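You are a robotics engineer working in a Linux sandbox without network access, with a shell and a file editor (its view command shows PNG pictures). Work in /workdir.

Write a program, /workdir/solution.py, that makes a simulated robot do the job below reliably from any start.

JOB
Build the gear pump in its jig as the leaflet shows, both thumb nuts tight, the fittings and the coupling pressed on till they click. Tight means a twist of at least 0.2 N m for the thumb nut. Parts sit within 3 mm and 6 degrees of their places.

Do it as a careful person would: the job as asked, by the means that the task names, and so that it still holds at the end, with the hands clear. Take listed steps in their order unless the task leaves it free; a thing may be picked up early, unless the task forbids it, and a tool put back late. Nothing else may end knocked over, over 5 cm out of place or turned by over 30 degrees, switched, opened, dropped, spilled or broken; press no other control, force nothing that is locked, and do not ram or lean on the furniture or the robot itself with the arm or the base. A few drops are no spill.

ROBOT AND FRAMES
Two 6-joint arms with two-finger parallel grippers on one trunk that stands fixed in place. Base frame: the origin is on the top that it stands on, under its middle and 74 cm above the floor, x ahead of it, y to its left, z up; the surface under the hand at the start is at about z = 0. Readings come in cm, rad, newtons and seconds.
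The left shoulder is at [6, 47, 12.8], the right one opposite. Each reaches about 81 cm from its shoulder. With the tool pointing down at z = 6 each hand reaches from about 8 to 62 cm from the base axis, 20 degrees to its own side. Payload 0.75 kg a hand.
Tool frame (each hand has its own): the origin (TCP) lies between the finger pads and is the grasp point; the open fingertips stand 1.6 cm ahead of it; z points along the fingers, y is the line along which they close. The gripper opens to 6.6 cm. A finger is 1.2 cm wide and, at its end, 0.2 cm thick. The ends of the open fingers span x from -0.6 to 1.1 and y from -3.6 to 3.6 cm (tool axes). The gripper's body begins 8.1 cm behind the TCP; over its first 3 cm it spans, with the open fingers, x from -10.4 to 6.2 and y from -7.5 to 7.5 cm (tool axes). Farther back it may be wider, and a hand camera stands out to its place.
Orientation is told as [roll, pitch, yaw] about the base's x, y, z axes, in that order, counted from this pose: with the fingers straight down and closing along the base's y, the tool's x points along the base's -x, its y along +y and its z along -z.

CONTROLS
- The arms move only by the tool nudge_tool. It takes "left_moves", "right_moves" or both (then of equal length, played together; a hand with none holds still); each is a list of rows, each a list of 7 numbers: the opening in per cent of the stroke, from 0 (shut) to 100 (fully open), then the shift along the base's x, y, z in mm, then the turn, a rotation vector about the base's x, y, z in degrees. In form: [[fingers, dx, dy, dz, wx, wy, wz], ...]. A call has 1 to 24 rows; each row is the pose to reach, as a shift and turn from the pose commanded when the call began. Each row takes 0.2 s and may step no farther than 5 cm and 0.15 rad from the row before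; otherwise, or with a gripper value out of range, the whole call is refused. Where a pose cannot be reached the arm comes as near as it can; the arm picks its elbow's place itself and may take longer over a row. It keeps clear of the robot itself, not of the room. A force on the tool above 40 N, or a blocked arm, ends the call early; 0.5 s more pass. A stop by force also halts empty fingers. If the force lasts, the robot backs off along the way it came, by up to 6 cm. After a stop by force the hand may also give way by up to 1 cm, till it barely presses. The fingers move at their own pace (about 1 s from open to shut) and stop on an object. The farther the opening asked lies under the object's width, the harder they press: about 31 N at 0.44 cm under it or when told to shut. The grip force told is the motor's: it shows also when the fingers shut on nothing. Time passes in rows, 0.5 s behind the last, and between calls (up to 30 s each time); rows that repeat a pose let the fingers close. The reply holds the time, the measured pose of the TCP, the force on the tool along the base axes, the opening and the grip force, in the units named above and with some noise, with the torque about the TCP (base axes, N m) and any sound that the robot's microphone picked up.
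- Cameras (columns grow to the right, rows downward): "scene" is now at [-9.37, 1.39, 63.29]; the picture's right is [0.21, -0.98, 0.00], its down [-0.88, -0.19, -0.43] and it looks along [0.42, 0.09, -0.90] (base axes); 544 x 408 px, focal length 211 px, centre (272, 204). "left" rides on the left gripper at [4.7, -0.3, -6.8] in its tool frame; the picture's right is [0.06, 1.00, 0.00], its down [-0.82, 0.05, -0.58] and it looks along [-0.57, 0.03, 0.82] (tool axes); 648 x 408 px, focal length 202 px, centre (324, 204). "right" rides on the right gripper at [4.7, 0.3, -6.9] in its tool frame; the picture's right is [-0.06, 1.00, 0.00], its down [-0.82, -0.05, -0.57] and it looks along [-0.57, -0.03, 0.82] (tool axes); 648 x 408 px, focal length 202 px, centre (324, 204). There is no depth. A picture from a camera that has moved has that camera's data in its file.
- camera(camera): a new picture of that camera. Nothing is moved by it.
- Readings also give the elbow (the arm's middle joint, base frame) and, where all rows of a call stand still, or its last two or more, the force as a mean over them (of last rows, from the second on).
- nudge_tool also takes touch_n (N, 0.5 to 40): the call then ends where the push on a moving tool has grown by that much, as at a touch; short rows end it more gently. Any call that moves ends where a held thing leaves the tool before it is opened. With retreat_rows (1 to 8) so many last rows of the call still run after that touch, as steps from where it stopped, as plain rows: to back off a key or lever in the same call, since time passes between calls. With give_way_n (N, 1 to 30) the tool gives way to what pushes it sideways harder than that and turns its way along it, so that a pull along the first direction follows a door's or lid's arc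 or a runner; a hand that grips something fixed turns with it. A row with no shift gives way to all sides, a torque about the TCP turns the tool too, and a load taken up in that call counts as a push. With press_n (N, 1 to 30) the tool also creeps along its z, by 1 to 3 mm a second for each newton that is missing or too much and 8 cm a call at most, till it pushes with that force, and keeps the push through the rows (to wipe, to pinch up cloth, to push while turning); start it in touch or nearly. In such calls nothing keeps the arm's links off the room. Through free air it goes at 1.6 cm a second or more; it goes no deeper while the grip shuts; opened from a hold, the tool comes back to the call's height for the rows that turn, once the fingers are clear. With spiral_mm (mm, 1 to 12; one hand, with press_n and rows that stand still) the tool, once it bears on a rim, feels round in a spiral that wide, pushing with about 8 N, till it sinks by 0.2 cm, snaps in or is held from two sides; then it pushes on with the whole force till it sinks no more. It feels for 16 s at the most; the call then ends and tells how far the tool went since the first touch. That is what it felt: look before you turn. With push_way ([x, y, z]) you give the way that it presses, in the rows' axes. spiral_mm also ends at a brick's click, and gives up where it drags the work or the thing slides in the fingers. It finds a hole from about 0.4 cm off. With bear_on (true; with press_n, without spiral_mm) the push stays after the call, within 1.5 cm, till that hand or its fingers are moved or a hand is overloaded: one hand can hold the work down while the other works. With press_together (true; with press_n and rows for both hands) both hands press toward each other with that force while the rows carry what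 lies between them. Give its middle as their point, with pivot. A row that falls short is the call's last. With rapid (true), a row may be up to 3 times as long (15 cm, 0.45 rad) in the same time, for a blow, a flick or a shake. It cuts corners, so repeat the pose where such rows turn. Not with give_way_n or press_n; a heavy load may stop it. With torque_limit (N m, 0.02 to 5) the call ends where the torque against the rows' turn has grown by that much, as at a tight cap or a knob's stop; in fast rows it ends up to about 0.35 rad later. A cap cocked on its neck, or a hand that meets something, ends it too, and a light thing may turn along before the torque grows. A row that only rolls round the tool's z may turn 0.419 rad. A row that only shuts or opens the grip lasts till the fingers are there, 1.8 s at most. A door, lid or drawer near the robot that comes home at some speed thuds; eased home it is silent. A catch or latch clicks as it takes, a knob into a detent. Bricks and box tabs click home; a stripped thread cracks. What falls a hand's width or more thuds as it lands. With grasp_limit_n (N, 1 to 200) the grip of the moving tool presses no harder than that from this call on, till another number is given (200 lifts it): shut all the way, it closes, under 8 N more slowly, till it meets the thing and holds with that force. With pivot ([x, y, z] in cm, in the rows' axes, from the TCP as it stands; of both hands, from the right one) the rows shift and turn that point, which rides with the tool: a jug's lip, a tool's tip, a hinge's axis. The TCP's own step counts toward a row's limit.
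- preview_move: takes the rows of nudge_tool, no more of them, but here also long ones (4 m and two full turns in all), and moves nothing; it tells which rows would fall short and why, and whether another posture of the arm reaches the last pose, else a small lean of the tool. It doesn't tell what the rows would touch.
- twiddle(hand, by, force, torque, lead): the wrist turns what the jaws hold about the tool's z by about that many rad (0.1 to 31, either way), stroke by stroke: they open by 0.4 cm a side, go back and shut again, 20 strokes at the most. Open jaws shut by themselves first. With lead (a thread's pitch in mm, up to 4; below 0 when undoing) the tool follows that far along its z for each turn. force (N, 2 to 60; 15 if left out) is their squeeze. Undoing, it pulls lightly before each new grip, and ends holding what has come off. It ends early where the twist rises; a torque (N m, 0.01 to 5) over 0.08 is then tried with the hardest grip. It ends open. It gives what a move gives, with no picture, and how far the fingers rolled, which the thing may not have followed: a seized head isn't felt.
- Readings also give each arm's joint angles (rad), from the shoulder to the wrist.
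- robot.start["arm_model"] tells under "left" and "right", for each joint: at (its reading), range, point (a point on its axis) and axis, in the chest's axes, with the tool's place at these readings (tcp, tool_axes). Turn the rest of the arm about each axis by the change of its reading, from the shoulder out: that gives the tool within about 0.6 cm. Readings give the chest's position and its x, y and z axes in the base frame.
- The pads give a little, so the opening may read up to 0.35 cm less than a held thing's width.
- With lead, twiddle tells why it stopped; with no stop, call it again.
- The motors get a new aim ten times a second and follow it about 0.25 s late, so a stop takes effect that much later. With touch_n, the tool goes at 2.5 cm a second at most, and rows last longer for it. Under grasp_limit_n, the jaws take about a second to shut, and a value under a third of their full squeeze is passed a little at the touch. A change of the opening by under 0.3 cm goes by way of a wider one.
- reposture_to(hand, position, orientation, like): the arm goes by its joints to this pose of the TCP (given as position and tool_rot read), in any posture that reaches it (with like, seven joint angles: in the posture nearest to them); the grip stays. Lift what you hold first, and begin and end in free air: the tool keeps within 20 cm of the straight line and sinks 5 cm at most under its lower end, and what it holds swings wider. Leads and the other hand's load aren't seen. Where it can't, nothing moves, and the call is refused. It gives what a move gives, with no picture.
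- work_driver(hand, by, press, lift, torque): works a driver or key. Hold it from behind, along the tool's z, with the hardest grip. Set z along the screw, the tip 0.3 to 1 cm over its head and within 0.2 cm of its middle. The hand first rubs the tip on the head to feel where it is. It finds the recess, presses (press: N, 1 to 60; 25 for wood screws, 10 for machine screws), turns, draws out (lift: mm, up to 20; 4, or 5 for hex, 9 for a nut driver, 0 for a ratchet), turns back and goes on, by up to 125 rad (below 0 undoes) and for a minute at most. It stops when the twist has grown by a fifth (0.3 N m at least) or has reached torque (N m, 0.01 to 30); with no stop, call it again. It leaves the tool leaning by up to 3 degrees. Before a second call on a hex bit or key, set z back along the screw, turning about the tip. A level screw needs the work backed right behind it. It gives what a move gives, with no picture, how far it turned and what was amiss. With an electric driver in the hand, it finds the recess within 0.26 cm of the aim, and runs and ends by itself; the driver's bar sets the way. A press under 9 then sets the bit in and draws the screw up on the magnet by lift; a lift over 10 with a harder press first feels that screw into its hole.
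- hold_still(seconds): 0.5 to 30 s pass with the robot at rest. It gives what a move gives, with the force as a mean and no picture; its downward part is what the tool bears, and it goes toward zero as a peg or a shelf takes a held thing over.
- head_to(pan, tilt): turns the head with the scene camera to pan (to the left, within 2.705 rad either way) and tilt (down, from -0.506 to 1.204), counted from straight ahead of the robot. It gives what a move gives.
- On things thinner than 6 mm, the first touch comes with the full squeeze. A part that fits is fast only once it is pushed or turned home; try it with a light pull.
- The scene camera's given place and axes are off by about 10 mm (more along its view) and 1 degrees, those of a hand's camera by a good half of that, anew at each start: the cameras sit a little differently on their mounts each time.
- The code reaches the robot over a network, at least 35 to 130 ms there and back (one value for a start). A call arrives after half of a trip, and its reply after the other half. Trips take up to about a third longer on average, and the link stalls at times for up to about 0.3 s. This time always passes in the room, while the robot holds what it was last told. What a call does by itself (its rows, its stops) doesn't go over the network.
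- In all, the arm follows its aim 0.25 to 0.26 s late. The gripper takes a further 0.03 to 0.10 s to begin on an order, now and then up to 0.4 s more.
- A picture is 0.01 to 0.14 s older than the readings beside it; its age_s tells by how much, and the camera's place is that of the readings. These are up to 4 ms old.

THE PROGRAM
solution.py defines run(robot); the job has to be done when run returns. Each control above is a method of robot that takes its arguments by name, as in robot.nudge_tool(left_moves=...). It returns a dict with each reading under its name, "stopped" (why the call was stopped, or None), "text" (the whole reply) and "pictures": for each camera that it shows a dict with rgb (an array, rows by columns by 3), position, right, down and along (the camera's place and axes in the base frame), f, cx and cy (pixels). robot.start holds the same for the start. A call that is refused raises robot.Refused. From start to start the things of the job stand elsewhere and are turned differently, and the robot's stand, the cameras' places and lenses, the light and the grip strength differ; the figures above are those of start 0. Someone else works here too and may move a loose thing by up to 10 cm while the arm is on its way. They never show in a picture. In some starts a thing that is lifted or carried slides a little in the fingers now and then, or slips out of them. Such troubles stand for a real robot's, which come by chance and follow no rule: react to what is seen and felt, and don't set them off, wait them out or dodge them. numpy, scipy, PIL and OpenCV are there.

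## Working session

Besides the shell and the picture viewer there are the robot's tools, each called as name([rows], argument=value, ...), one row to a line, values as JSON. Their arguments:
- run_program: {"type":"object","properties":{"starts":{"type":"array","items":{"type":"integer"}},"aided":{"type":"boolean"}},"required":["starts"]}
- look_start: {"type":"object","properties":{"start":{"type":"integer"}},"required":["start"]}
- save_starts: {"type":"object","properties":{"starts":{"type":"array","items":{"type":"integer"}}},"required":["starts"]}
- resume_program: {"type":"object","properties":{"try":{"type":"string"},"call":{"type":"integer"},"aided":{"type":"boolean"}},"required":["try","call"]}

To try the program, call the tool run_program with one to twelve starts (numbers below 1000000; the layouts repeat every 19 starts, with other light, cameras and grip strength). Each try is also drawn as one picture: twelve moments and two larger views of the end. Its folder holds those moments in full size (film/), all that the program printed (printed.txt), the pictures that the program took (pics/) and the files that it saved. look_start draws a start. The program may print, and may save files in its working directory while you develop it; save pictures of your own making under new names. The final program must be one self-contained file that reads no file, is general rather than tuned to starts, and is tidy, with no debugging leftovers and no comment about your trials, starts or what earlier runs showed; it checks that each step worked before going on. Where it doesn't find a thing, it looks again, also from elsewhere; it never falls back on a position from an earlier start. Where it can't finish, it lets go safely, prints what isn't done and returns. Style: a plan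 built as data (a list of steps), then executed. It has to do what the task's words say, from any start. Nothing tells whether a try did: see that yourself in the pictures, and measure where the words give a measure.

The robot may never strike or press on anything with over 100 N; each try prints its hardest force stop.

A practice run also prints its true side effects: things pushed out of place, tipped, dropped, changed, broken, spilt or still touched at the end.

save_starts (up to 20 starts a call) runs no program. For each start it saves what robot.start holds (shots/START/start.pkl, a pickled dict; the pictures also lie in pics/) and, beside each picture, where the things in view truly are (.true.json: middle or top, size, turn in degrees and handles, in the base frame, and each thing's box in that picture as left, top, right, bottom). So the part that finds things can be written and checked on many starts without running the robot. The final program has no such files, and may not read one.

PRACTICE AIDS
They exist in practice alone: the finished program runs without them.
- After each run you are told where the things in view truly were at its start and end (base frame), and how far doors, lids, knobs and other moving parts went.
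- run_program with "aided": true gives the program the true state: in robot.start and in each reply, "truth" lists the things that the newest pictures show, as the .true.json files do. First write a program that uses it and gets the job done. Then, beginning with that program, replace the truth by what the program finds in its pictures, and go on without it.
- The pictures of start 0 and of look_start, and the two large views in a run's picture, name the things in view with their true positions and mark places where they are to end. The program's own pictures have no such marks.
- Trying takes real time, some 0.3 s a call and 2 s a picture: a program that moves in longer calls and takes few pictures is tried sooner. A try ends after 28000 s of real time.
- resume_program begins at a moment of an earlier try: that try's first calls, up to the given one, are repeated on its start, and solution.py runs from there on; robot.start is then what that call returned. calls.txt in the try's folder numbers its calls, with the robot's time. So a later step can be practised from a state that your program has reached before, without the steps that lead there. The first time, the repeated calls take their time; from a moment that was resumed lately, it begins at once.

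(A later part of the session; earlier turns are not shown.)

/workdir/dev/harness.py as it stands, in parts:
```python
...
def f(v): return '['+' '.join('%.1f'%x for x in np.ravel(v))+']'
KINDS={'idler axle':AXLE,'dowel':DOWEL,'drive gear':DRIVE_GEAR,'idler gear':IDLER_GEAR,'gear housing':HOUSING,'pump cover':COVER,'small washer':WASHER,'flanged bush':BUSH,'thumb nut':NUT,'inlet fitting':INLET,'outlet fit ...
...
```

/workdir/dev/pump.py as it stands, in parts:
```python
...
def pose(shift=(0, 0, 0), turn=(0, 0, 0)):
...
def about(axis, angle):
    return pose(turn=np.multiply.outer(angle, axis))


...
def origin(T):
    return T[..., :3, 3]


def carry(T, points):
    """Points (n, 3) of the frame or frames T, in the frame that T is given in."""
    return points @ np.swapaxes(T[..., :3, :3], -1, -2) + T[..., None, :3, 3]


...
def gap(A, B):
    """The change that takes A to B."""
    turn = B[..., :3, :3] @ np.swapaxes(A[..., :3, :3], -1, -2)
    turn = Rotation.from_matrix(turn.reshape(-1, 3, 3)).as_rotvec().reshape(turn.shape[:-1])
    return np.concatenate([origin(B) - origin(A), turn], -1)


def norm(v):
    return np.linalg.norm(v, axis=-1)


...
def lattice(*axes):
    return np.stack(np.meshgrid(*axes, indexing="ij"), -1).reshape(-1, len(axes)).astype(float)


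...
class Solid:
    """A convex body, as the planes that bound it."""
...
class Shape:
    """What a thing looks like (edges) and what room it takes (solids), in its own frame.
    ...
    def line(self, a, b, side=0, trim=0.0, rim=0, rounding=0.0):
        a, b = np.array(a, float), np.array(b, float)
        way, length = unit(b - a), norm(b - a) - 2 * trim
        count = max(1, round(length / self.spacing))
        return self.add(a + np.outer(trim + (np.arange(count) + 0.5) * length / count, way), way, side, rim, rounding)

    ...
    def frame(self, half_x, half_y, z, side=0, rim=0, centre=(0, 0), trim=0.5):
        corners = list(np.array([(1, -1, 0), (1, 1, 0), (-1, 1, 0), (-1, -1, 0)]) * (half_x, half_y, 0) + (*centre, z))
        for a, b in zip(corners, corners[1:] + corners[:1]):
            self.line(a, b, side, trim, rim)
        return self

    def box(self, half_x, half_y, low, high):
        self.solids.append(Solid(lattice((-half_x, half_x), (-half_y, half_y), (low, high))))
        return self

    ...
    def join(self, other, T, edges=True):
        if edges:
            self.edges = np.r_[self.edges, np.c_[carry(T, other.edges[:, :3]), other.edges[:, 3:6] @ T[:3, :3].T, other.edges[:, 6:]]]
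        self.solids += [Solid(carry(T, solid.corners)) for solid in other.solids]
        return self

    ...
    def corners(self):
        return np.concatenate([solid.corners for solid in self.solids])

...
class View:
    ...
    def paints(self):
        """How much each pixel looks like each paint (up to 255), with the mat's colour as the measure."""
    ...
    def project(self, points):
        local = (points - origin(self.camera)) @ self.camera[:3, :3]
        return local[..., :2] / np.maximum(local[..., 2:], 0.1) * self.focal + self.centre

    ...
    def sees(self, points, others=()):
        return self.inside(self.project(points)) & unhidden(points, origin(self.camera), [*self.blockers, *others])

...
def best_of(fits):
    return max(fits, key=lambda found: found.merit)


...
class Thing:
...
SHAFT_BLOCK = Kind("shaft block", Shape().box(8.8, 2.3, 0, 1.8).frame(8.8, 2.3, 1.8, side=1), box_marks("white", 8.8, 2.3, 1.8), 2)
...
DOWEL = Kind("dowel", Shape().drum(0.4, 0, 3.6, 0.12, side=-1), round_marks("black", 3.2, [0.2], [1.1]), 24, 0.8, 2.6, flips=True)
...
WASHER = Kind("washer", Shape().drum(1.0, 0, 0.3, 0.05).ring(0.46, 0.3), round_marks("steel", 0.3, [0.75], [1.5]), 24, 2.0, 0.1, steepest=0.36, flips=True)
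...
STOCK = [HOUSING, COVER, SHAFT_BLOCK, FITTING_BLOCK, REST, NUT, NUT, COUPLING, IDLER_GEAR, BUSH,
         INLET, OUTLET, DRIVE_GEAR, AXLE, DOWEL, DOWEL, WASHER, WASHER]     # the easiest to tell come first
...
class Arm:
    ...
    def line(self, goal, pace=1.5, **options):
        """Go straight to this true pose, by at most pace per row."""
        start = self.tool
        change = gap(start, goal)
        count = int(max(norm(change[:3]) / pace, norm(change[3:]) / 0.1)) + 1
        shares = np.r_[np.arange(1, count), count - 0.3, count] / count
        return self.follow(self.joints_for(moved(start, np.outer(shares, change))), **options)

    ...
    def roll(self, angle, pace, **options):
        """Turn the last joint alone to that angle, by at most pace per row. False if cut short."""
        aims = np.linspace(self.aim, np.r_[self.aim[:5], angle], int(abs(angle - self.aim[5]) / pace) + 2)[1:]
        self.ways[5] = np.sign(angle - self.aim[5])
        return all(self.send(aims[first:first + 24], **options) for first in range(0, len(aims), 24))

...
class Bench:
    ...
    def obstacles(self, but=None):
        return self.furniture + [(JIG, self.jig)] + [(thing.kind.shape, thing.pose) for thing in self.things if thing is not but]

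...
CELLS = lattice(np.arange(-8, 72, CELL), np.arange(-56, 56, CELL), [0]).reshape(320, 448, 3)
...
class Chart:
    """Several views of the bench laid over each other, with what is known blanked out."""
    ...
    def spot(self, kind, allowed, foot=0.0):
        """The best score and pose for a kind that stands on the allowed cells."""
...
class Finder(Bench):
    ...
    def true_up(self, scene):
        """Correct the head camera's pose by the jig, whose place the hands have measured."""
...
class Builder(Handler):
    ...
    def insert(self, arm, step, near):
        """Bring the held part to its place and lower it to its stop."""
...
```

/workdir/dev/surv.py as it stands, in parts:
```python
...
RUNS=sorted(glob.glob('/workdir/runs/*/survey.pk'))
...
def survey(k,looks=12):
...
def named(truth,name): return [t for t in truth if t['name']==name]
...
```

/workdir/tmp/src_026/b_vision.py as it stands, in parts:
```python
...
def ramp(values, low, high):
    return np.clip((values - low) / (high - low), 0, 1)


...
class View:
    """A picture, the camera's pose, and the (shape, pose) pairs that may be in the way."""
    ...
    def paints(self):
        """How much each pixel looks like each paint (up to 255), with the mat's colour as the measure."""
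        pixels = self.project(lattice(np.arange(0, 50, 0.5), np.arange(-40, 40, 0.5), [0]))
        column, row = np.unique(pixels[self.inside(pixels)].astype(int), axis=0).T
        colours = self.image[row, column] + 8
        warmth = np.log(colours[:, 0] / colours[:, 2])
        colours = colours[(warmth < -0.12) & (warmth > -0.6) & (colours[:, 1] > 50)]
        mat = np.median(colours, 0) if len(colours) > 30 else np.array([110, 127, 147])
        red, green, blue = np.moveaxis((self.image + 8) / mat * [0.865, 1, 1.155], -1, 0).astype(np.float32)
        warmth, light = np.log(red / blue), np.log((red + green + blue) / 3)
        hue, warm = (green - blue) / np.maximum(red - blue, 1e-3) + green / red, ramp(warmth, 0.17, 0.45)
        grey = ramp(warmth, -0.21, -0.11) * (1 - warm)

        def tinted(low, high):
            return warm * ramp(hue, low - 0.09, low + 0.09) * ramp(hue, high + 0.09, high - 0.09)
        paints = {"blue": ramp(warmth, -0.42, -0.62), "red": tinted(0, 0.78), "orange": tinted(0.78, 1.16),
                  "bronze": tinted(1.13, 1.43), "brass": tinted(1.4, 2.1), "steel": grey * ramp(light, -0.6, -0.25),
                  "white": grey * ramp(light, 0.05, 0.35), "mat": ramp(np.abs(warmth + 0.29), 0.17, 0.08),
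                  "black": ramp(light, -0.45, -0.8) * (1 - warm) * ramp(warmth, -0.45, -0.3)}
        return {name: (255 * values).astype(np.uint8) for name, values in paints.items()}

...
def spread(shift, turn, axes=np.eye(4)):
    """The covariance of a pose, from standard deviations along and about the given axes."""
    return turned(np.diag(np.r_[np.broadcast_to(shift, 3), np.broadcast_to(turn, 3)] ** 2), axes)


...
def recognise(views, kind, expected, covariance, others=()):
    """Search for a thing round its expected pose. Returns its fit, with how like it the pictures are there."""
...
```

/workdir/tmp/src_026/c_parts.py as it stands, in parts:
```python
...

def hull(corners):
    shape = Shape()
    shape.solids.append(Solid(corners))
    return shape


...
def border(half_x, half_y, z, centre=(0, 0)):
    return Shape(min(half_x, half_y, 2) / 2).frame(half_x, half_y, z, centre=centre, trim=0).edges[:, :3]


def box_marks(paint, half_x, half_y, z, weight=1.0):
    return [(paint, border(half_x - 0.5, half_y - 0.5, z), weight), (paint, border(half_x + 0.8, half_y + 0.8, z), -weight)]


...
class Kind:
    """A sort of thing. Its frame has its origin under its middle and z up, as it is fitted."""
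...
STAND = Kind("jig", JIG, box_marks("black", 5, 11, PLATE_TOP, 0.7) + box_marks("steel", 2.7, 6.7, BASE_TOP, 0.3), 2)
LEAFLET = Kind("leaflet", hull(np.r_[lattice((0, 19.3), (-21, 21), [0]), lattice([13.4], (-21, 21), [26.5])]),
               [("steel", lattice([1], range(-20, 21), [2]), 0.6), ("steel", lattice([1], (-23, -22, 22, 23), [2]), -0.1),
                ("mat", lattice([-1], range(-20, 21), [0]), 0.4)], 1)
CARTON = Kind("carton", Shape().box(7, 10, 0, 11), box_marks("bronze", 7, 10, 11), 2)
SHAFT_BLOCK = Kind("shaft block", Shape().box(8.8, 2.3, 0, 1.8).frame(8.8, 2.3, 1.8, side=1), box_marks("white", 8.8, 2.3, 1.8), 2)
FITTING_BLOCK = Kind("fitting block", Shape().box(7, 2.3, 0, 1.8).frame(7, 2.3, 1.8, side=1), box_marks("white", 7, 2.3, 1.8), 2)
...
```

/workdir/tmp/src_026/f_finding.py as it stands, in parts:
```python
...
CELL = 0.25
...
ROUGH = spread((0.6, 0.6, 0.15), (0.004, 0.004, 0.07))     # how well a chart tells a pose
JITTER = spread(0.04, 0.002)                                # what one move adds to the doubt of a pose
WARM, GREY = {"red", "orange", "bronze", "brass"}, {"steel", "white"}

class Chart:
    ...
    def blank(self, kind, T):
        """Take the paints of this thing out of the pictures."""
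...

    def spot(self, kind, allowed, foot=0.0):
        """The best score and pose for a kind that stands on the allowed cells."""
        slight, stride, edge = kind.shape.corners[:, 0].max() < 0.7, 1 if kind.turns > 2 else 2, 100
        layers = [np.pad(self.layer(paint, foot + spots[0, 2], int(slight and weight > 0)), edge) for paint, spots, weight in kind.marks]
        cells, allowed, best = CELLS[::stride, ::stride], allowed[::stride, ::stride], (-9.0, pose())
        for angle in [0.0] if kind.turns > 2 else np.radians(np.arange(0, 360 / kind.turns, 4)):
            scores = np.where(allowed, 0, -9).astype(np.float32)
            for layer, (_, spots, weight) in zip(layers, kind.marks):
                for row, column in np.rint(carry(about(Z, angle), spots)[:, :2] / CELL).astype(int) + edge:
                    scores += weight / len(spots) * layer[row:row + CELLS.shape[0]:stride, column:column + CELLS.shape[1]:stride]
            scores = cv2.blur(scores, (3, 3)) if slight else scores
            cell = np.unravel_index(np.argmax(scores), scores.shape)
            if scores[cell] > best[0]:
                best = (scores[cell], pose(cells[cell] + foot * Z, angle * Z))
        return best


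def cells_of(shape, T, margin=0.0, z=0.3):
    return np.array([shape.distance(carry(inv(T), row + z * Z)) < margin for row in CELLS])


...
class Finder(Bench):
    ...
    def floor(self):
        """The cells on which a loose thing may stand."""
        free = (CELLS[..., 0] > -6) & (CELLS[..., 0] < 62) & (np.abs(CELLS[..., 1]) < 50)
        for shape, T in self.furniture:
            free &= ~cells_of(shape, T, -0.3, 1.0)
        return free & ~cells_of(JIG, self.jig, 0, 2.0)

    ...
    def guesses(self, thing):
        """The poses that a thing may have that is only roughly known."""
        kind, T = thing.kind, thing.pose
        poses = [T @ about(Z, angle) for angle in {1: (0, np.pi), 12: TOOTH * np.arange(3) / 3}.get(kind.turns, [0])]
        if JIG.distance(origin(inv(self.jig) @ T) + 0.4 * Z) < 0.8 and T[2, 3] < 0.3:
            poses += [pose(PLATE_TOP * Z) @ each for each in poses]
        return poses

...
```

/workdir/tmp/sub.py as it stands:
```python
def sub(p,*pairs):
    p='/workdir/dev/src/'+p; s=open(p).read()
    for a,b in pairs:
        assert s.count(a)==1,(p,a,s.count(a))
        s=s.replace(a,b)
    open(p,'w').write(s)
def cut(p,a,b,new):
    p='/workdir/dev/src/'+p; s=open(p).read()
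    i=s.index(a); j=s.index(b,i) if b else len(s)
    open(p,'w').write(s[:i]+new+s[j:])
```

View /workdir/tmp/b.png

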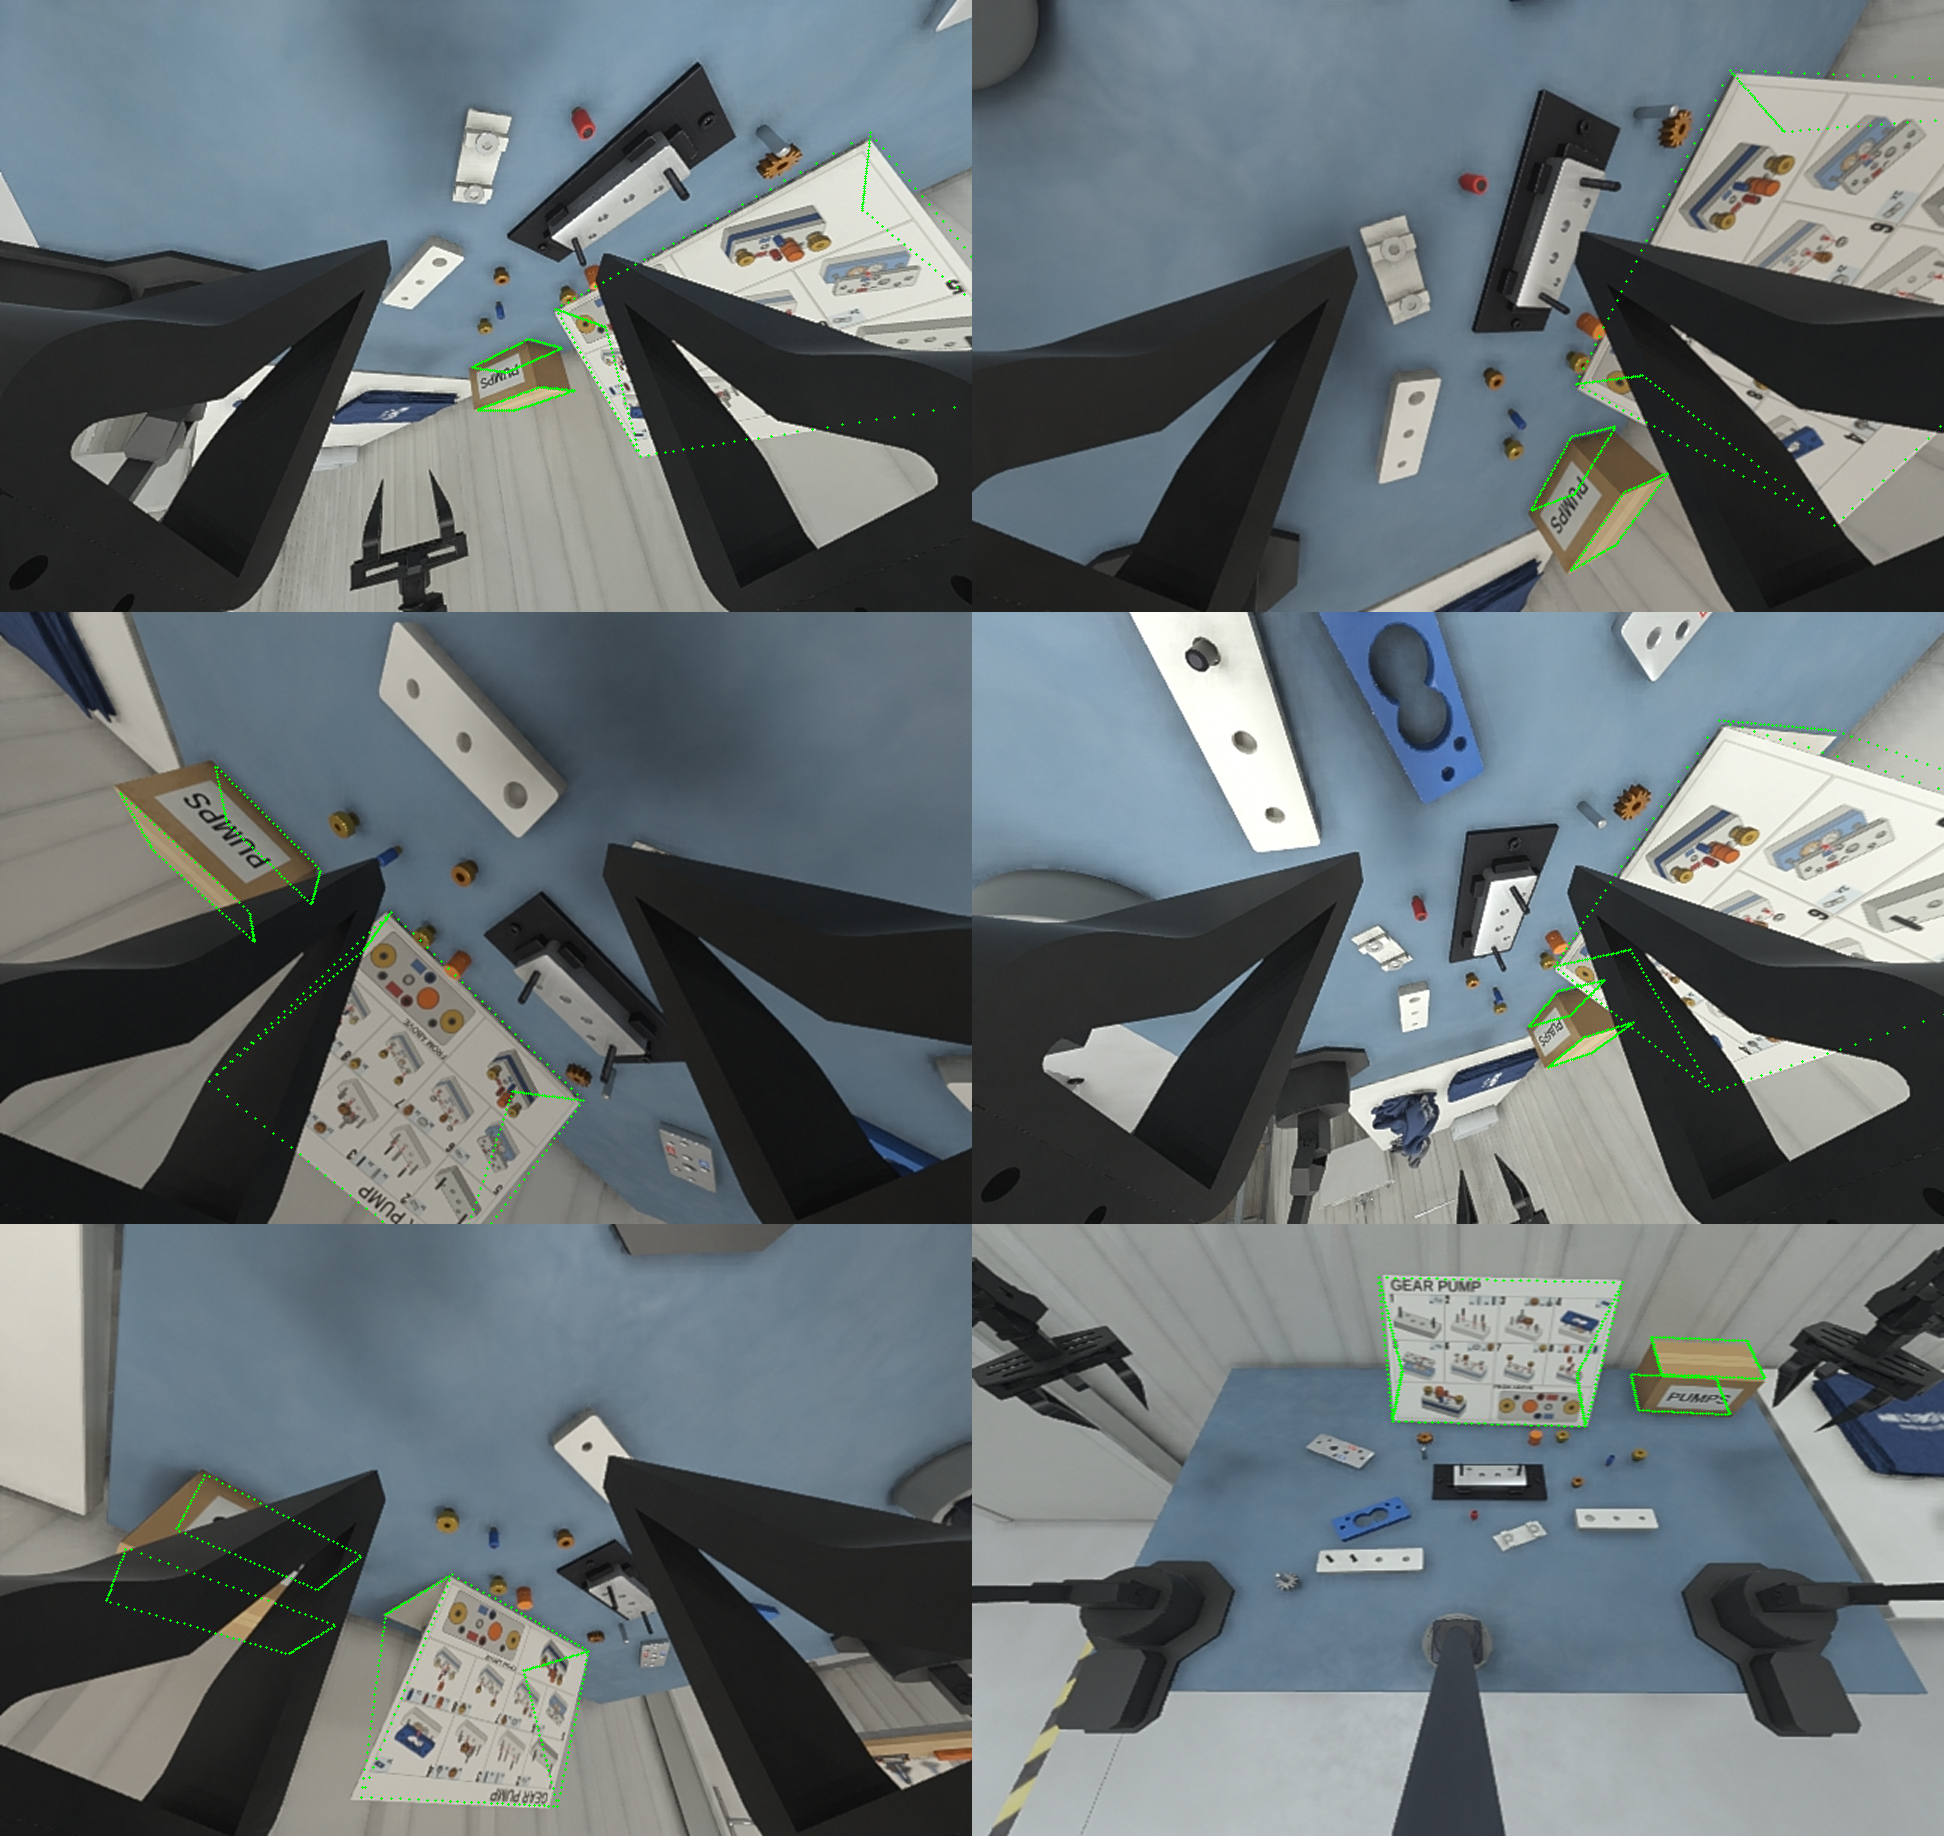

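```bash
cd /workdir; PYTHONPATH=tmp python - <<'E'
from sub import *
sub('b_vision.py',('''"white": grey * ramp(light, 0.05, 0.35), "mat": ramp(np.abs(warmth + 0.29), 0.17, 0.08),''','''"white": grey * ramp(light, 0.05, 0.35), "mat": ramp(np.abs(warmth + 0.29), 0.17, 0.08), "warm": warm,'''))
sub('c_parts.py',('''def hull(corners):
    shape = Shape()
    shape.solids.append(Solid(corners))
    return shape
''','''def hull(corners, spacing=1.0):
    shape = Shape(spacing)
    shape.solids.append(Solid(corners))
    return shape


def leaflet_shape():
    """The leaflet on its stand. Its origin is at the middle of its near edge."""
    face = np.array([(0, 21, 0.2), (0, -21, 0.2), (12.5, -21, 26.5), (12.5, 21, 26.5)])
    shape = hull(np.r_[face, lattice((0, 19.3), (-21, 21), [0])])
    for a, b in zip(face, np.roll(face, 1, 0)):
        shape.line(b, a, trim=1)
    return shape
'''),
('''LEAFLET = Kind("leaflet", hull(np.r_[lattice((0, 19.3), (-21, 21), [0]), lattice([13.4], (-21, 21), [26.5])]),
               [("steel", lattice([1], range(-20, 21), [2]), 0.6), ("steel", lattice([1], (-23, -22, 22, 23), [2]), -0.1),
                ("mat", lattice([-1], range(-20, 21), [0]), 0.4)], 1)
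CARTON = Kind("carton", Shape().box(7, 10, 0, 11), box_marks("bronze", 7, 10, 11), 2)
''','''LEAFLET = Kind("leaflet", leaflet_shape(),
               [("steel", lattice([0.4], range(-20, 21), [0.7]), 0.6), ("steel", lattice([0.4], (-23, -22, 22, 23), [0.7]), -0.2),
                ("mat", lattice([-0.8], range(-20, 21), [0]), 0.4)], 1)
CARTON = Kind("carton", Shape(0.7).box(7, 10, 0, 11).frame(7, 10, 11).frame(7, 10, 0),
              [("warm", border(6, 9, 11), 0.7), ("warm", lattice([-7], range(-9, 10), [1]), 0.3),
               ("warm", lattice([8.5], range(-9, 10), [11]), -0.3), ("warm", lattice([-8.5], range(-9, 10), [0]), -0.3)], 1)
'''))
E
python dev/build.py
cat > tmp/u3.py <<'E'
import sys; sys.path.insert(0,'/workdir/dev')
from surv import *
for k in range(len(RUNS)):
    b,views,scene,truth=survey(k); out=[]
    raw=View(dict(rgb=scene.rgb,f=scene.focal,cx=scene.centre[0]+.5,cy=scene.centre[1]+.5),scene.camera)
    chart=Chart([raw],b.furniture); scene=b.true_up(scene)
    for kind,name,off in((LEAFLET,'pump leaflet',-9.65),(CARTON,'pump carton',0)):
        ts=named(truth,name)
        t=ts[0] if ts else dict(at=origin(b.jig)+(29,-45,0),yaw=-95)
        TT=pose(t['at']*[1,1,0],Z*np.radians(t['yaw']+90))@pose(off*X)
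        score,T=chart.spot(kind,CELLS[...,0]>b.jig[0,3]+6)
        e=lambda T: f(gap(TT,T)[[0,1,5]]*[1,1,57.3])
        t0=time.time()
        f1=recognise([raw],kind,T,spread((1.5,1.5,0.05),(0.004,0.004,0.07)),b.furniture)
        f2=recognise([scene]+views,kind,f1.pose,spread((1.5,1.5,0.05),(0.004,0.004,0.05)),b.furniture)
        out.append(f'{name[5:]}{"" if ts else "?"} {score:.2f} {e(T)} {f1.merit:.2f} {e(f1.pose)} {f2.merit:.2f} {e(f2.pose)} {time.time()-t0:.0f}s')
    print(k,*out,sep=' | ')
E
python tmp/u3.py
```

```text
0 | leaflet 0.78 [-2.4 -0.8 -2.0] 1.14 [-1.9 -2.1 -0.9] 0.93 [0.3 0.1 0.7] 4s | carton 0.57 [-2.7 -0.6 -3.0] 1.23 [-3.3 -0.9 -0.4] 0.34 [0.7 0.3 0.7] 2s
1 | leaflet? 0.74 [0.2 42.7 5.0] 1.51 [1.0 42.5 5.2] 0.81 [0.1 43.1 4.9] 4s | carton 0.59 [1.6 -0.5 1.0] 1.42 [1.5 -0.8 0.4] 0.46 [0.3 -0.0 0.6] 2s
2 | leaflet 0.67 [0.8 0.1 2.0] 1.14 [1.5 0.5 0.4] 0.88 [0.0 0.1 -0.2] 4s | carton 0.48 [-1.3 3.8 -175.0] 1.29 [1.3 0.0 -179.6] 0.33 [0.1 0.1 -179.6] 2s
3 | leaflet 0.75 [-0.2 1.1 1.0] 1.13 [1.1 0.7 3.3] 0.61 [0.3 0.1 -0.1] 4s | carton 0.57 [0.6 2.8 1.0] 1.26 [0.1 1.8 1.0] 0.29 [0.4 0.2 0.4] 2s
4 | leaflet 0.71 [0.1 0.6 -3.0] 1.34 [0.7 -0.1 -1.2] 0.89 [0.1 0.1 -0.2] 3s | carton 0.46 [-0.4 4.3 1.0] 1.27 [-1.1 0.8 -1.0] 0.40 [0.3 0.0 0.5] 1s
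5 | leaflet 0.75 [-0.1 0.0 0.0] 1.11 [0.3 -0.1 0.3] 0.69 [0.2 -0.1 0.1] 3s | carton 0.50 [0.4 4.5 1.0] 1.32 [-0.2 0.4 0.1] 0.39 [-0.1 -0.2 -0.2] 1s
6 | leaflet 0.68 [-1.5 0.6 -1.0] 1.16 [-0.7 0.2 0.1] 0.65 [0.2 -0.4 -0.3] 3s | carton 0.44 [-4.6 1.9 -87.0] 0.59 [-0.9 3.4 -89.9] 0.31 [2.6 2.2 -90.8] 1s
7 | leaflet 0.76 [-2.0 0.7 1.0] 1.27 [-1.5 -0.2 -1.0] 0.87 [0.3 0.1 0.3] 4s | carton 0.47 [-2.1 4.8 -3.0] 0.92 [-3.5 4.3 -0.5] 0.41 [0.1 0.3 -0.6] 2s
8 | leaflet 0.72 [0.5 2.0 -2.0] 1.19 [1.9 0.9 2.4] 0.88 [0.3 0.0 0.0] 3s | carton 0.53 [-2.4 4.1 -175.0] 1.24 [-0.2 2.1 179.6] 0.30 [0.3 -0.1 -179.7] 1s
9 | leaflet 0.69 [-1.4 1.0 0.0] 1.14 [-0.4 0.9 0.8] 0.78 [0.2 0.0 -0.0] 3s | carton 0.49 [-2.3 4.0 -175.0] 1.27 [-0.2 0.1 -179.3] 0.31 [0.1 -0.0 -179.8] 1s
10 | leaflet 0.73 [0.5 -0.5 1.0] 1.15 [1.3 -0.4 -0.6] 0.83 [0.1 0.0 -0.8] 4s | carton 0.45 [1.3 4.2 5.0] 1.34 [1.0 -1.4 -0.3] 0.45 [-0.2 -0.1 -0.2] 2s
11 | leaflet 0.69 [1.3 -1.4 0.0] 1.09 [2.4 -1.1 -0.1] 0.80 [0.3 0.2 -0.2] 4s | carton 0.36 [-9.4 4.8 177.0] 0.65 [-10.3 4.9 179.7] 0.16 [-13.0 4.1 180.0] 2s
12 | leaflet 0.73 [-2.0 -0.3 -1.0] 1.13 [-1.1 -0.2 -0.5] 0.73 [0.1 -0.1 0.1] 4s | carton 0.47 [-2.0 4.2 1.0] 1.40 [-2.5 0.1 -0.1] 0.54 [-0.1 0.0 0.2] 2s
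13 | leaflet 0.73 [2.1 0.4 -1.0] 1.20 [2.0 -0.3 -0.2] 0.89 [0.2 -0.0 -0.1] 5s | carton 0.60 [3.1 -0.9 -3.0] 1.34 [3.0 -1.8 -0.7] 0.59 [-0.0 -0.1 -0.1] 2s
14 | leaflet 0.75 [1.2 -1.6 1.0] 1.17 [1.4 -1.4 -0.6] 0.69 [0.1 -0.1 -0.1] 4s | carton 0.44 [1.0 3.8 5.0] 1.35 [0.6 -2.4 -0.8] 0.40 [-0.1 -0.2 -0.3] 2s
15 | leaflet? 0.71 [-2.1 40.7 1.0] 0.98 [-2.9 41.6 -1.5] 0.58 [-1.1 41.9 -0.3] 3s | carton? 0.39 [-11.7 5.1 -179.0] 0.72 [-12.4 5.1 179.7] 0.10 [-12.6 4.8 179.0] 2s
16 | leaflet 0.76 [-1.0 0.5 -3.0] 1.09 [0.2 -0.2 1.0] 0.79 [0.2 0.1 0.6] 5s | carton 0.46 [-1.3 2.2 -87.0] 0.66 [0.9 3.4 -91.0] 0.23 [3.7 2.9 -89.2] 2s
17 | leaflet 0.72 [-1.3 -0.5 1.0] 1.13 [-0.3 -0.7 3.1] 0.70 [0.3 -0.1 -0.5] 3s | carton 0.45 [-0.8 4.1 5.0] 1.34 [-1.4 0.3 0.7] 0.37 [-0.2 -0.4 -0.3] 1s
18 | leaflet 0.72 [-1.5 0.9 -2.0] 1.11 [-0.6 1.1 -1.4] 0.84 [0.1 0.1 0.3] 5s | carton 0.47 [-1.8 4.7 1.0] 1.29 [-2.3 1.6 -0.4] 0.44 [0.2 0.1 0.3] 2s
```

```bash
cd /workdir; PYTHONPATH=tmp python - <<'E'
from sub import *
cut('f_finding.py','    def spot(self, kind, allowed, foot=0.0):','def cells_of(','''    def spots(self, kind, allowed, foot=0.0, count=4):
        """The few poses on the allowed cells at which the paints tell best of a standing thing of this kind."""
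        slight, stride, edge = kind.shape.corners[:, 0].max() < 0.7, 1 if kind.turns > 2 else 2, 100
        layers = [np.pad(self.layer(paint, foot + spots[0, 2], int(slight and weight > 0)), edge) for paint, spots, weight in kind.marks]
        angles = [0.0] if kind.turns > 2 else np.radians(np.arange(0, 360 / kind.turns, 4))
        cells, allowed = CELLS[::stride, ::stride], allowed[::stride, ::stride]
        scores = np.zeros((len(angles), *allowed.shape), np.float32)
        for angle, sheet in zip(angles, scores):
            for layer, (_, spots, weight) in zip(layers, kind.marks):
                for row, column in np.rint(carry(about(Z, angle), spots)[:, :2] / CELL).astype(int) + edge:
                    sheet += weight / len(spots) * layer[row:row + CELLS.shape[0]:stride, column:column + CELLS.shape[1]:stride]
        best = (cv2.blur(scores[0], (3, 3)) if slight else scores.max(0)) * allowed
        least, poses = max(0.5 * best.max(), 0.15), []
        while len(poses) < count and best.max() > least:
            row, column = np.unravel_index(np.argmax(best), best.shape)
            poses.append(pose(cells[row, column] + foot * Z, angles[np.argmax(scores[:, row, column])] * Z))
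            best *= norm(cells - cells[row, column]) > max(kind.radius, 2.5)
        return poses


''')
sub('f_finding.py',('WARM, GREY = {"red", "orange", "bronze", "brass"}','WARM, GREY = {"red", "orange", "bronze", "brass", "warm"}'))
E
python dev/build.py; sed -i "s/    wrap(Chart,'spot',.*//" dev/harness.py
cat > tmp/u4.py <<'E'
import sys; sys.path.insert(0,'/workdir/dev')
from surv import *
import pickle
INV={id(k):n for n,k in KINDS.items()}; INV[id(LEAFLET)]='pump leaflet'; INV[id(CARTON)]='pump carton'
def best_views(views,kind,T,others,count=4):
    points=carry(T,kind.shape.corners); points=points[::max(1,len(points)//24)]
    sizes=[view.sees(points,others).mean()**2*view.focal/norm(origin(T)-origin(view.camera)) for view in views]
    return [views[i] for i in np.argsort(sizes)[-count:]]
for k in map(int,sys.argv[1:]):
    t0=time.time()
    b,views,scene,truth=survey(k); views=views+[b.true_up(scene)]; b.things=[]
    chart,free=b.chart(views),b.floor(); out=[]
    for kind in [LEAFLET,CARTON]+STOCK:
        homes=b.homes(kind)
        if kind is WASHER and homes: cands=[homes[0]@pose((2.6*(-1)**sum(t.kind is kind for t in b.things),0,1.2))]
        elif kind is DOWEL and homes: cands=chart.spots(kind,cells_of(SHAFT_BLOCK.shape,homes[0],-0.8,0.9),0.5)
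        elif kind in(LEAFLET,CARTON): cands=chart.spots(kind,CELLS[...,0]>b.jig[0,3]+6)
        else: cands=chart.spots(kind,free)
        others=b.obstacles(); fits=[]
        for T in cands:
            vs_=best_views(views,kind,T,others)
            cov=spread((1.5,1.5,0.05),(0.004,0.004,0.07)) if kind in(LEAFLET,CARTON) else ROUGH
            fits.append(best_of(recognise(vs_,kind,G,cov,others) for G in b.guesses(Thing(kind,T,ROUGH))))
        def err(T):
            c=carry(T,(kind.middle+9.65*X*(kind is LEAFLET))[None])[0]; ts=named(truth,INV[id(kind)])
            return min([norm(c-t['at']) for t in ts],default=-1)
        out.append((kind.name,[(round(x.merit,2),round(x.support,2),round(err(x.pose),1)) for x in fits]))
        if fits:
            found=best_of(fits); b.things.append(Thing(kind,found.pose,ROUGH)); chart.blank(kind,found.pose)
    print(k,'%.0fs'%(time.time()-t0),' | '.join(n+' '+' '.join('%.2f/%.1f'%(m,e) for m,s,e in l) for n,l in out),flush=True)
E
(python tmp/u4.py 0 1 2 3 4 5 6 7 8 9 > tmp/o1.txt &  python tmp/u4.py 10 11 12 13 14 15 16 17 18 > tmp/o2.txt; wait); cat tmp/o1.txt tmp/o2.txt
```

```text
0 43s leaflet 1.09/0.4 0.70/49.9 0.57/31.9 0.58/27.3 | carton 1.40/0.7 | housing 1.33/0.3 | cover 1.20/0.3 0.76/50.5 0.69/30.3 0.30/29.8 | shaft block 1.44/0.3 1.02/43.3 | fitting block 1.55/0.3 | ribbed rest 1.20/0.2 | thumb nut 1.48/0.5 1.37/0.2 | thumb nut 1.37/0.2 | coupling 1.39/0.1 | idler gear 0.82/0.4 0.36/35.1 | bush 1.43/0.3 | inlet fitting 1.11/0.1 | outlet fitting 1.31/0.2 | drive gear 1.01/0.1 | idler axle 0.54/27.3 0.25/25.3 0.60/26.3 | dowel 1.33/0.4 1.34/0.3 | dowel 1.33/0.4 | washer 0.85/0.2 | washer 0.89/0.2
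1 35s leaflet 1.39/-1.0 0.64/-1.0 0.60/-1.0 0.48/-1.0 | carton 1.29/0.4 | housing 1.36/0.4 | cover 1.38/0.2 0.77/47.2 0.76/15.0 0.37/28.0 | shaft block 1.49/0.2 1.18/46.7 | fitting block 1.57/0.2 | ribbed rest 1.35/0.1 | thumb nut 1.36/0.2 1.40/0.1 | thumb nut 1.36/0.2 | coupling 1.31/0.3 0.46/3.0 | idler gear 0.82/0.3 0.23/22.2 | bush 1.22/0.1 | inlet fitting 1.24/0.2 | outlet fitting 1.28/0.1 | drive gear 0.99/0.2 | idler axle 1.25/0.1 | dowel 1.37/0.3 1.27/0.2 | dowel 1.27/0.2 | washer 0.84/0.2 | washer 0.85/0.1
2 37s leaflet 1.23/0.5 0.50/38.2 0.62/30.2 | carton 0.84/4.4 0.41/13.9 0.87/10.1 | housing 1.42/0.1 | cover 1.34/0.2 0.80/49.5 0.66/20.2 0.30/58.4 | shaft block 1.51/0.1 1.11/44.5 | fitting block 1.56/0.2 | ribbed rest 1.34/0.1 | thumb nut 1.31/0.2 1.16/0.1 | thumb nut 1.16/0.1 | coupling 1.44/0.2 | idler gear 0.85/0.1 0.48/14.4 | bush 1.28/0.1 | inlet fitting 1.19/0.1 | outlet fitting 1.23/0.2 | drive gear 0.98/0.0 | idler axle 1.30/0.2 0.26/76.9 0.19/70.3 0.26/45.8 | dowel 1.41/0.2 1.37/0.2 | dowel 1.37/0.2 | washer 0.87/0.1 | washer 0.87/0.1
3 46s leaflet 1.03/0.5 0.82/47.3 0.61/32.4 0.35/51.2 | carton 1.22/0.5 0.58/11.5 | housing 1.39/0.2 | cover 1.29/0.3 0.82/59.7 0.71/17.6 | shaft block 1.46/0.2 1.12/47.1 | fitting block 1.52/0.3 | ribbed rest 1.17/0.1 | thumb nut 1.36/0.3 1.36/0.2 | thumb nut 1.36/0.3 | coupling 1.04/0.2 1.02/0.3 | idler gear 0.65/0.1 0.27/24.0 | bush 1.27/0.1 | inlet fitting 1.11/0.2 | outlet fitting 1.28/0.2 | drive gear 1.04/0.2 | idler axle 1.34/0.1 0.52/32.9 | dowel 1.41/0.3 1.42/0.3 | dowel 1.41/0.3 | washer 0.82/0.1 | washer 0.81/0.2
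4 38s leaflet 1.33/0.5 0.86/74.9 0.74/30.5 0.50/27.0 | carton 1.22/0.8 | housing 1.43/0.2 | cover 1.16/0.3 0.72/60.6 0.65/47.2 | shaft block 1.49/0.2 1.11/37.5 | fitting block 1.57/0.2 | ribbed rest 1.26/0.2 | thumb nut 1.38/0.1 1.31/0.1 | thumb nut 1.31/0.1 | coupling 1.43/0.1 | idler gear 0.93/0.1 0.37/18.9 | bush 1.34/0.1 | inlet fitting 1.12/0.2 | outlet fitting 1.35/0.1 | drive gear 0.97/0.0 0.46/47.9 | idler axle 1.31/0.1 0.25/46.8 0.34/67.5 0.37/50.1 | dowel 1.39/0.1 1.35/0.2 | dowel 1.35/0.2 | washer 0.90/0.1 | washer 0.84/0.1
5 40s leaflet 1.24/0.4 0.73/49.9 0.66/74.3 0.45/42.6 | carton 0.73/4.0 0.45/7.7 0.64/9.8 | housing 1.36/0.1 | cover 1.42/0.1 0.72/49.8 0.70/14.8 | shaft block 1.48/0.1 1.20/46.2 | fitting block 1.50/0.1 | ribbed rest 1.37/0.1 | thumb nut 1.37/0.1 1.36/0.1 | thumb nut 1.36/0.1 | coupling 1.40/0.1 | idler gear 0.78/0.1 0.25/28.8 | bush 1.29/0.1 | inlet fitting 1.06/0.2 | outlet fitting 1.23/0.2 | drive gear 1.19/0.1 | idler axle 1.33/0.1 | dowel 1.35/0.1 1.42/0.1 | dowel 1.35/0.1 | washer 0.95/0.1 | washer 0.98/0.1
6 36s leaflet 1.15/1.0 0.70/74.5 0.40/29.7 0.51/31.6 | carton 0.78/3.4 0.66/5.1 | housing 1.35/0.3 | cover 1.30/0.5 0.72/56.8 0.71/31.1 0.32/36.7 | shaft block 1.47/0.5 1.13/45.8 | fitting block 1.55/0.4 | ribbed rest 1.20/0.3 | thumb nut 1.17/0.5 1.09/0.3 | thumb nut 1.09/0.3 | coupling 1.38/0.3 | idler gear 0.75/0.3 0.26/33.2 | bush 1.17/0.2 | inlet fitting 1.11/0.4 | outlet fitting 1.32/0.1 | drive gear 0.94/0.6 | idler axle 1.25/0.2 0.10/65.9 0.35/46.1 0.06/60.9 | dowel 1.29/0.5 1.25/0.5 | dowel 1.25/0.5 | washer 0.90/0.2 | washer 1.08/0.2
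7 37s leaflet 1.37/0.6 0.55/45.8 0.66/73.2 0.41/27.6 | carton 0.75/4.4 0.80/4.5 | housing 1.42/0.2 | cover 1.25/0.2 0.74/49.3 0.69/22.7 0.23/37.3 | shaft block 1.53/0.1 1.11/41.7 | fitting block 1.53/0.2 | ribbed rest 1.20/0.1 | thumb nut 1.37/0.2 1.36/0.1 | thumb nut 1.36/0.1 | coupling 1.45/0.0 | idler gear 1.02/0.3 0.22/38.1 | bush 1.23/0.1 | inlet fitting 1.24/0.2 | outlet fitting 1.30/0.1 | drive gear 0.95/0.2 | idler axle 1.22/0.1 | dowel 1.28/0.2 1.30/0.1 | dowel 1.28/0.2 | washer 0.94/0.1 | washer 0.88/0.1
8 42s leaflet 1.31/0.4 0.89/74.8 0.67/21.1 0.66/30.9 | carton 0.71/3.5 0.40/13.0 0.33/12.9 | housing 1.40/0.1 | cover 1.26/0.2 0.70/50.2 0.62/18.4 0.38/39.3 | shaft block 1.46/0.2 1.19/47.2 | fitting block 1.56/0.1 | ribbed rest 1.26/0.1 | thumb nut 1.41/0.1 1.31/0.1 | thumb nut 1.31/0.1 | coupling 1.42/0.1 | idler gear 0.79/0.2 0.25/69.9 | bush 1.44/0.1 | inlet fitting 1.22/0.1 | outlet fitting 1.33/0.1 | drive gear 1.16/0.3 | idler axle 1.32/0.1 0.14/44.1 0.61/10.4 0.53/17.5 | dowel 1.42/0.2 1.40/0.1 | dowel 1.40/0.1 | washer 0.92/0.1 | washer 0.94/0.1
9 40s leaflet 1.22/0.4 0.84/71.3 0.45/29.8 0.44/29.9 | carton 0.83/3.4 0.44/17.7 0.26/12.6 | housing 1.36/0.2 | cover 1.23/0.2 0.78/55.8 0.70/28.5 0.23/43.4 | shaft block 1.52/0.2 1.07/49.6 | fitting block 1.56/0.1 | ribbed rest 1.39/0.1 | thumb nut 1.33/0.2 1.38/0.1 | thumb nut 1.33/0.2 | coupling 1.45/0.0 | idler gear 0.87/0.1 0.41/9.1 | bush 1.36/0.1 | inlet fitting 1.21/0.2 | outlet fitting 1.26/0.0 | drive gear 1.03/0.1 | idler axle -0.04/68.0 0.36/68.0 0.37/71.6 0.28/48.2 | dowel 0.09/8.3 | dowel  | washer 0.92/0.1 | washer 0.87/0.1
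10 40s leaflet 1.32/0.6 0.72/50.1 0.54/74.6 0.41/43.5 | carton 0.80/3.8 0.59/8.4 0.75/4.1 | housing 1.41/0.1 | cover 1.24/0.1 0.69/48.0 0.64/22.4 | shaft block 1.49/0.1 1.12/53.9 | fitting block 1.54/0.1 | ribbed rest 1.33/0.1 | thumb nut 1.42/0.2 1.39/0.2 | thumb nut 1.39/0.2 | coupling 1.49/0.2 | idler gear 0.61/0.0 0.32/34.2 | bush 1.40/0.1 | inlet fitting 1.12/0.0 | outlet fitting 1.26/0.1 | drive gear 0.85/0.1 | idler axle 1.27/0.1 | dowel 1.34/0.1 1.31/0.2 | dowel 1.31/0.2 | washer 0.94/0.1 | washer 1.00/0.1
11 38s leaflet 1.37/0.5 0.38/29.9 0.82/27.2 0.79/82.8 | carton 0.67/3.2 0.47/14.5 0.51/12.7 | housing 1.35/0.5 | cover 1.35/0.2 0.72/36.9 0.76/26.5 0.29/27.8 | shaft block 1.48/0.3 1.19/44.8 | fitting block 1.56/0.2 | ribbed rest 1.22/0.1 | thumb nut 1.35/0.1 1.31/0.1 | thumb nut 1.31/0.1 | coupling 1.44/0.4 | idler gear 0.84/0.2 0.28/7.6 | bush 1.44/0.2 | inlet fitting 1.25/0.2 | outlet fitting 1.29/0.2 | drive gear 1.01/0.3 | idler axle 1.32/0.5 0.22/32.7 0.43/44.0 0.10/77.5 | dowel 1.24/0.3 | dowel  | washer 0.85/0.1 | washer 0.82/0.1
12 39s leaflet 1.28/1.2 0.88/68.7 0.54/30.8 0.51/24.8 | carton 0.76/2.8 0.58/8.4 | housing 1.44/0.2 | cover 1.31/0.2 0.78/52.2 0.70/13.2 0.35/22.2 | shaft block 1.54/0.1 1.16/48.8 0.79/40.9 | fitting block 1.55/0.1 0.93/4.8 | ribbed rest 1.30/0.0 | thumb nut 1.46/0.1 1.38/0.0 | thumb nut 1.38/0.0 | coupling 1.30/0.1 | idler gear 0.84/0.0 0.28/17.6 | bush 1.26/0.0 | inlet fitting 1.22/0.1 | outlet fitting 1.33/0.1 | drive gear 0.96/0.2 0.15/39.8 | idler axle 1.25/0.1 0.07/38.8 0.37/27.9 0.34/36.1 | dowel 1.30/0.2 1.32/0.2 | dowel 1.30/0.2 | washer 0.87/0.1 | washer 0.88/0.1
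13 45s leaflet 1.39/0.4 0.51/31.9 0.58/32.2 0.42/40.1 | carton 1.29/0.1 | housing 1.47/0.2 | cover 1.31/0.1 0.73/15.3 0.77/50.4 0.25/40.3 | shaft block 1.49/0.1 1.11/45.7 | fitting block 1.57/0.1 | ribbed rest 1.33/0.1 | thumb nut 1.41/0.1 1.34/0.1 | thumb nut 1.34/0.1 | coupling 1.45/0.1 | idler gear 0.68/0.2 0.33/51.5 | bush 1.38/0.1 | inlet fitting 1.19/0.1 | outlet fitting 1.32/0.1 | drive gear 1.08/0.1 | idler axle 1.28/0.0 0.26/54.8 | dowel 1.30/0.1 1.33/0.1 | dowel 1.30/0.1 | washer 0.91/0.0 | washer 0.90/0.1
14 39s leaflet 1.28/0.4 0.63/49.7 0.57/15.8 0.47/33.8 | carton 0.73/4.2 0.62/3.9 | housing 1.42/0.2 | cover 1.28/0.2 0.69/55.2 0.73/25.4 | shaft block 1.49/0.1 1.29/43.0 | fitting block 1.53/0.1 | ribbed rest 1.30/0.1 | thumb nut 1.42/0.2 1.47/0.1 | thumb nut 1.42/0.2 | coupling 1.47/0.2 | idler gear 0.92/0.1 0.30/36.3 | bush 1.46/0.2 | inlet fitting 1.20/0.1 | outlet fitting 1.28/0.2 | drive gear 1.10/0.1 | idler axle 1.27/0.2 0.48/26.5 | dowel 1.38/0.1 1.32/0.2 | dowel 1.32/0.2 | washer 0.93/0.1 | washer 0.91/0.1
15 43s leaflet 1.34/-1.0 0.93/-1.0 0.49/-1.0 0.54/-1.0 | carton 1.13/-1.0 0.52/-1.0 | housing 1.40/0.1 | cover 1.34/0.3 0.69/57.4 0.70/26.5 0.18/66.5 | shaft block 1.52/0.1 1.14/43.1 | fitting block 1.55/0.2 | ribbed rest 1.28/0.2 | thumb nut 1.30/0.2 1.24/0.2 | thumb nut 1.24/0.2 | coupling 1.38/0.2 | idler gear 0.86/0.1 0.28/28.7 | bush 1.25/0.2 | inlet fitting 1.24/0.1 | outlet fitting 1.28/0.3 | drive gear 1.02/0.1 0.37/53.4 | idler axle 1.29/0.2 0.09/67.4 0.46/51.4 0.52/46.2 | dowel 1.36/0.2 1.25/0.3 | dowel 1.25/0.3 | washer 0.87/0.2 | washer 0.93/0.2
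16 35s leaflet 1.36/0.5 0.73/51.4 0.59/17.2 0.60/27.7 | carton 1.30/0.4 0.52/9.0 0.73/8.8 0.38/12.3 | housing 1.45/0.3 | cover 1.25/0.2 0.71/47.1 0.63/19.6 | shaft block 1.51/0.2 1.21/48.8 | fitting block 1.51/0.2 | ribbed rest 1.39/0.1 | thumb nut 1.43/0.2 1.36/0.1 | thumb nut 1.36/0.1 | coupling 1.37/0.1 | idler gear 0.95/0.3 0.37/36.6 | bush 1.43/0.2 | inlet fitting 1.18/0.1 | outlet fitting 1.32/0.3 | drive gear 0.97/0.4 | idler axle 1.24/0.4 | dowel  | dowel  | washer 0.91/0.0 | washer 0.92/0.1
17 45s leaflet 1.30/0.6 0.75/66.0 0.44/25.1 0.51/30.5 | carton 0.70/3.4 0.36/12.2 0.32/14.1 | housing 1.38/0.2 | cover 1.29/0.2 0.66/47.6 0.70/31.6 0.26/50.3 | shaft block 1.51/0.2 1.09/37.4 | fitting block 1.55/0.2 | ribbed rest 1.27/0.1 | thumb nut 1.35/0.2 1.23/0.1 | thumb nut 1.23/0.1 | coupling 1.39/0.2 | idler gear 0.71/0.2 0.39/21.8 | bush 1.32/0.3 | inlet fitting 1.25/0.1 | outlet fitting 1.26/0.2 | drive gear 1.04/0.2 0.32/30.6 | idler axle 0.30/31.6 0.03/49.8 0.13/53.9 0.12/47.9 | dowel 1.39/0.2 1.36/0.2 | dowel 1.36/0.2 | washer 0.89/0.1 | washer 0.94/0.1
18 42s leaflet 1.24/0.3 0.94/68.8 0.41/36.7 0.49/28.0 | carton 0.75/4.2 0.30/16.8 0.41/12.4 | housing 1.44/0.2 | cover 1.28/0.3 0.71/29.1 0.79/50.5 | shaft block 1.50/0.1 1.08/47.2 | fitting block 1.57/0.1 | ribbed rest 1.32/0.1 | thumb nut 1.40/0.1 1.27/0.0 | thumb nut 1.27/0.0 | coupling 1.45/0.1 | idler gear 0.43/0.1 0.34/17.3 | bush 1.43/0.0 | inlet fitting 1.22/0.1 | outlet fitting 1.29/0.2 | drive gear 0.77/0.1 0.42/51.6 | idler axle 1.10/0.2 0.14/19.6 | dowel 1.36/0.2 1.35/0.2 | dowel 1.35/0.2 | washer 0.85/0.2 | washer 0.81/0.1
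```

```bash
cd /workdir; cat > tmp/u5.py <<'E'
import sys; sys.path.insert(0,'/workdir/dev')
from surv import *
def best_views(views,kind,T,others,count=4):
    points=carry(T,kind.shape.corners); points=points[::max(1,len(points)//24)]
    sizes=[view.sees(points,others).mean()**2*view.focal/norm(origin(T)-origin(view.camera)) for view in views]
    return [views[i] for i in np.argsort(sizes)[-count:]]
rows=[]
for k in (18,10,3,13,7):
    b,views,scene,truth=survey(k); t=named(truth,'idler gear')[0]; T=pose(t['at']*[1,1,0]); row=[]
    for v in best_views(views,IDLER_GEAR,T,b.obstacles()):
        c=v.project(carry(T,Z[None]*1.4))[0]; r=int(3*v.focal/norm(origin(T)-origin(v.camera)))
        cut=lambda im: cv2.resize(cv2.getRectSubPix(im,(2*r,2*r),tuple(c)),(200,200),interpolation=cv2.INTER_CUBIC)
        row+=[cut(v.rgb[:,:,::-1].copy()),cut(np.dstack([v.paints[p] for p in('brass','bronze','orange')]))]
    rows.append(np.hstack(row))
cv2.imwrite('/workdir/tmp/b.png',np.vstack(rows))
E
python tmp/u5.py
```

```text
(no output)
```

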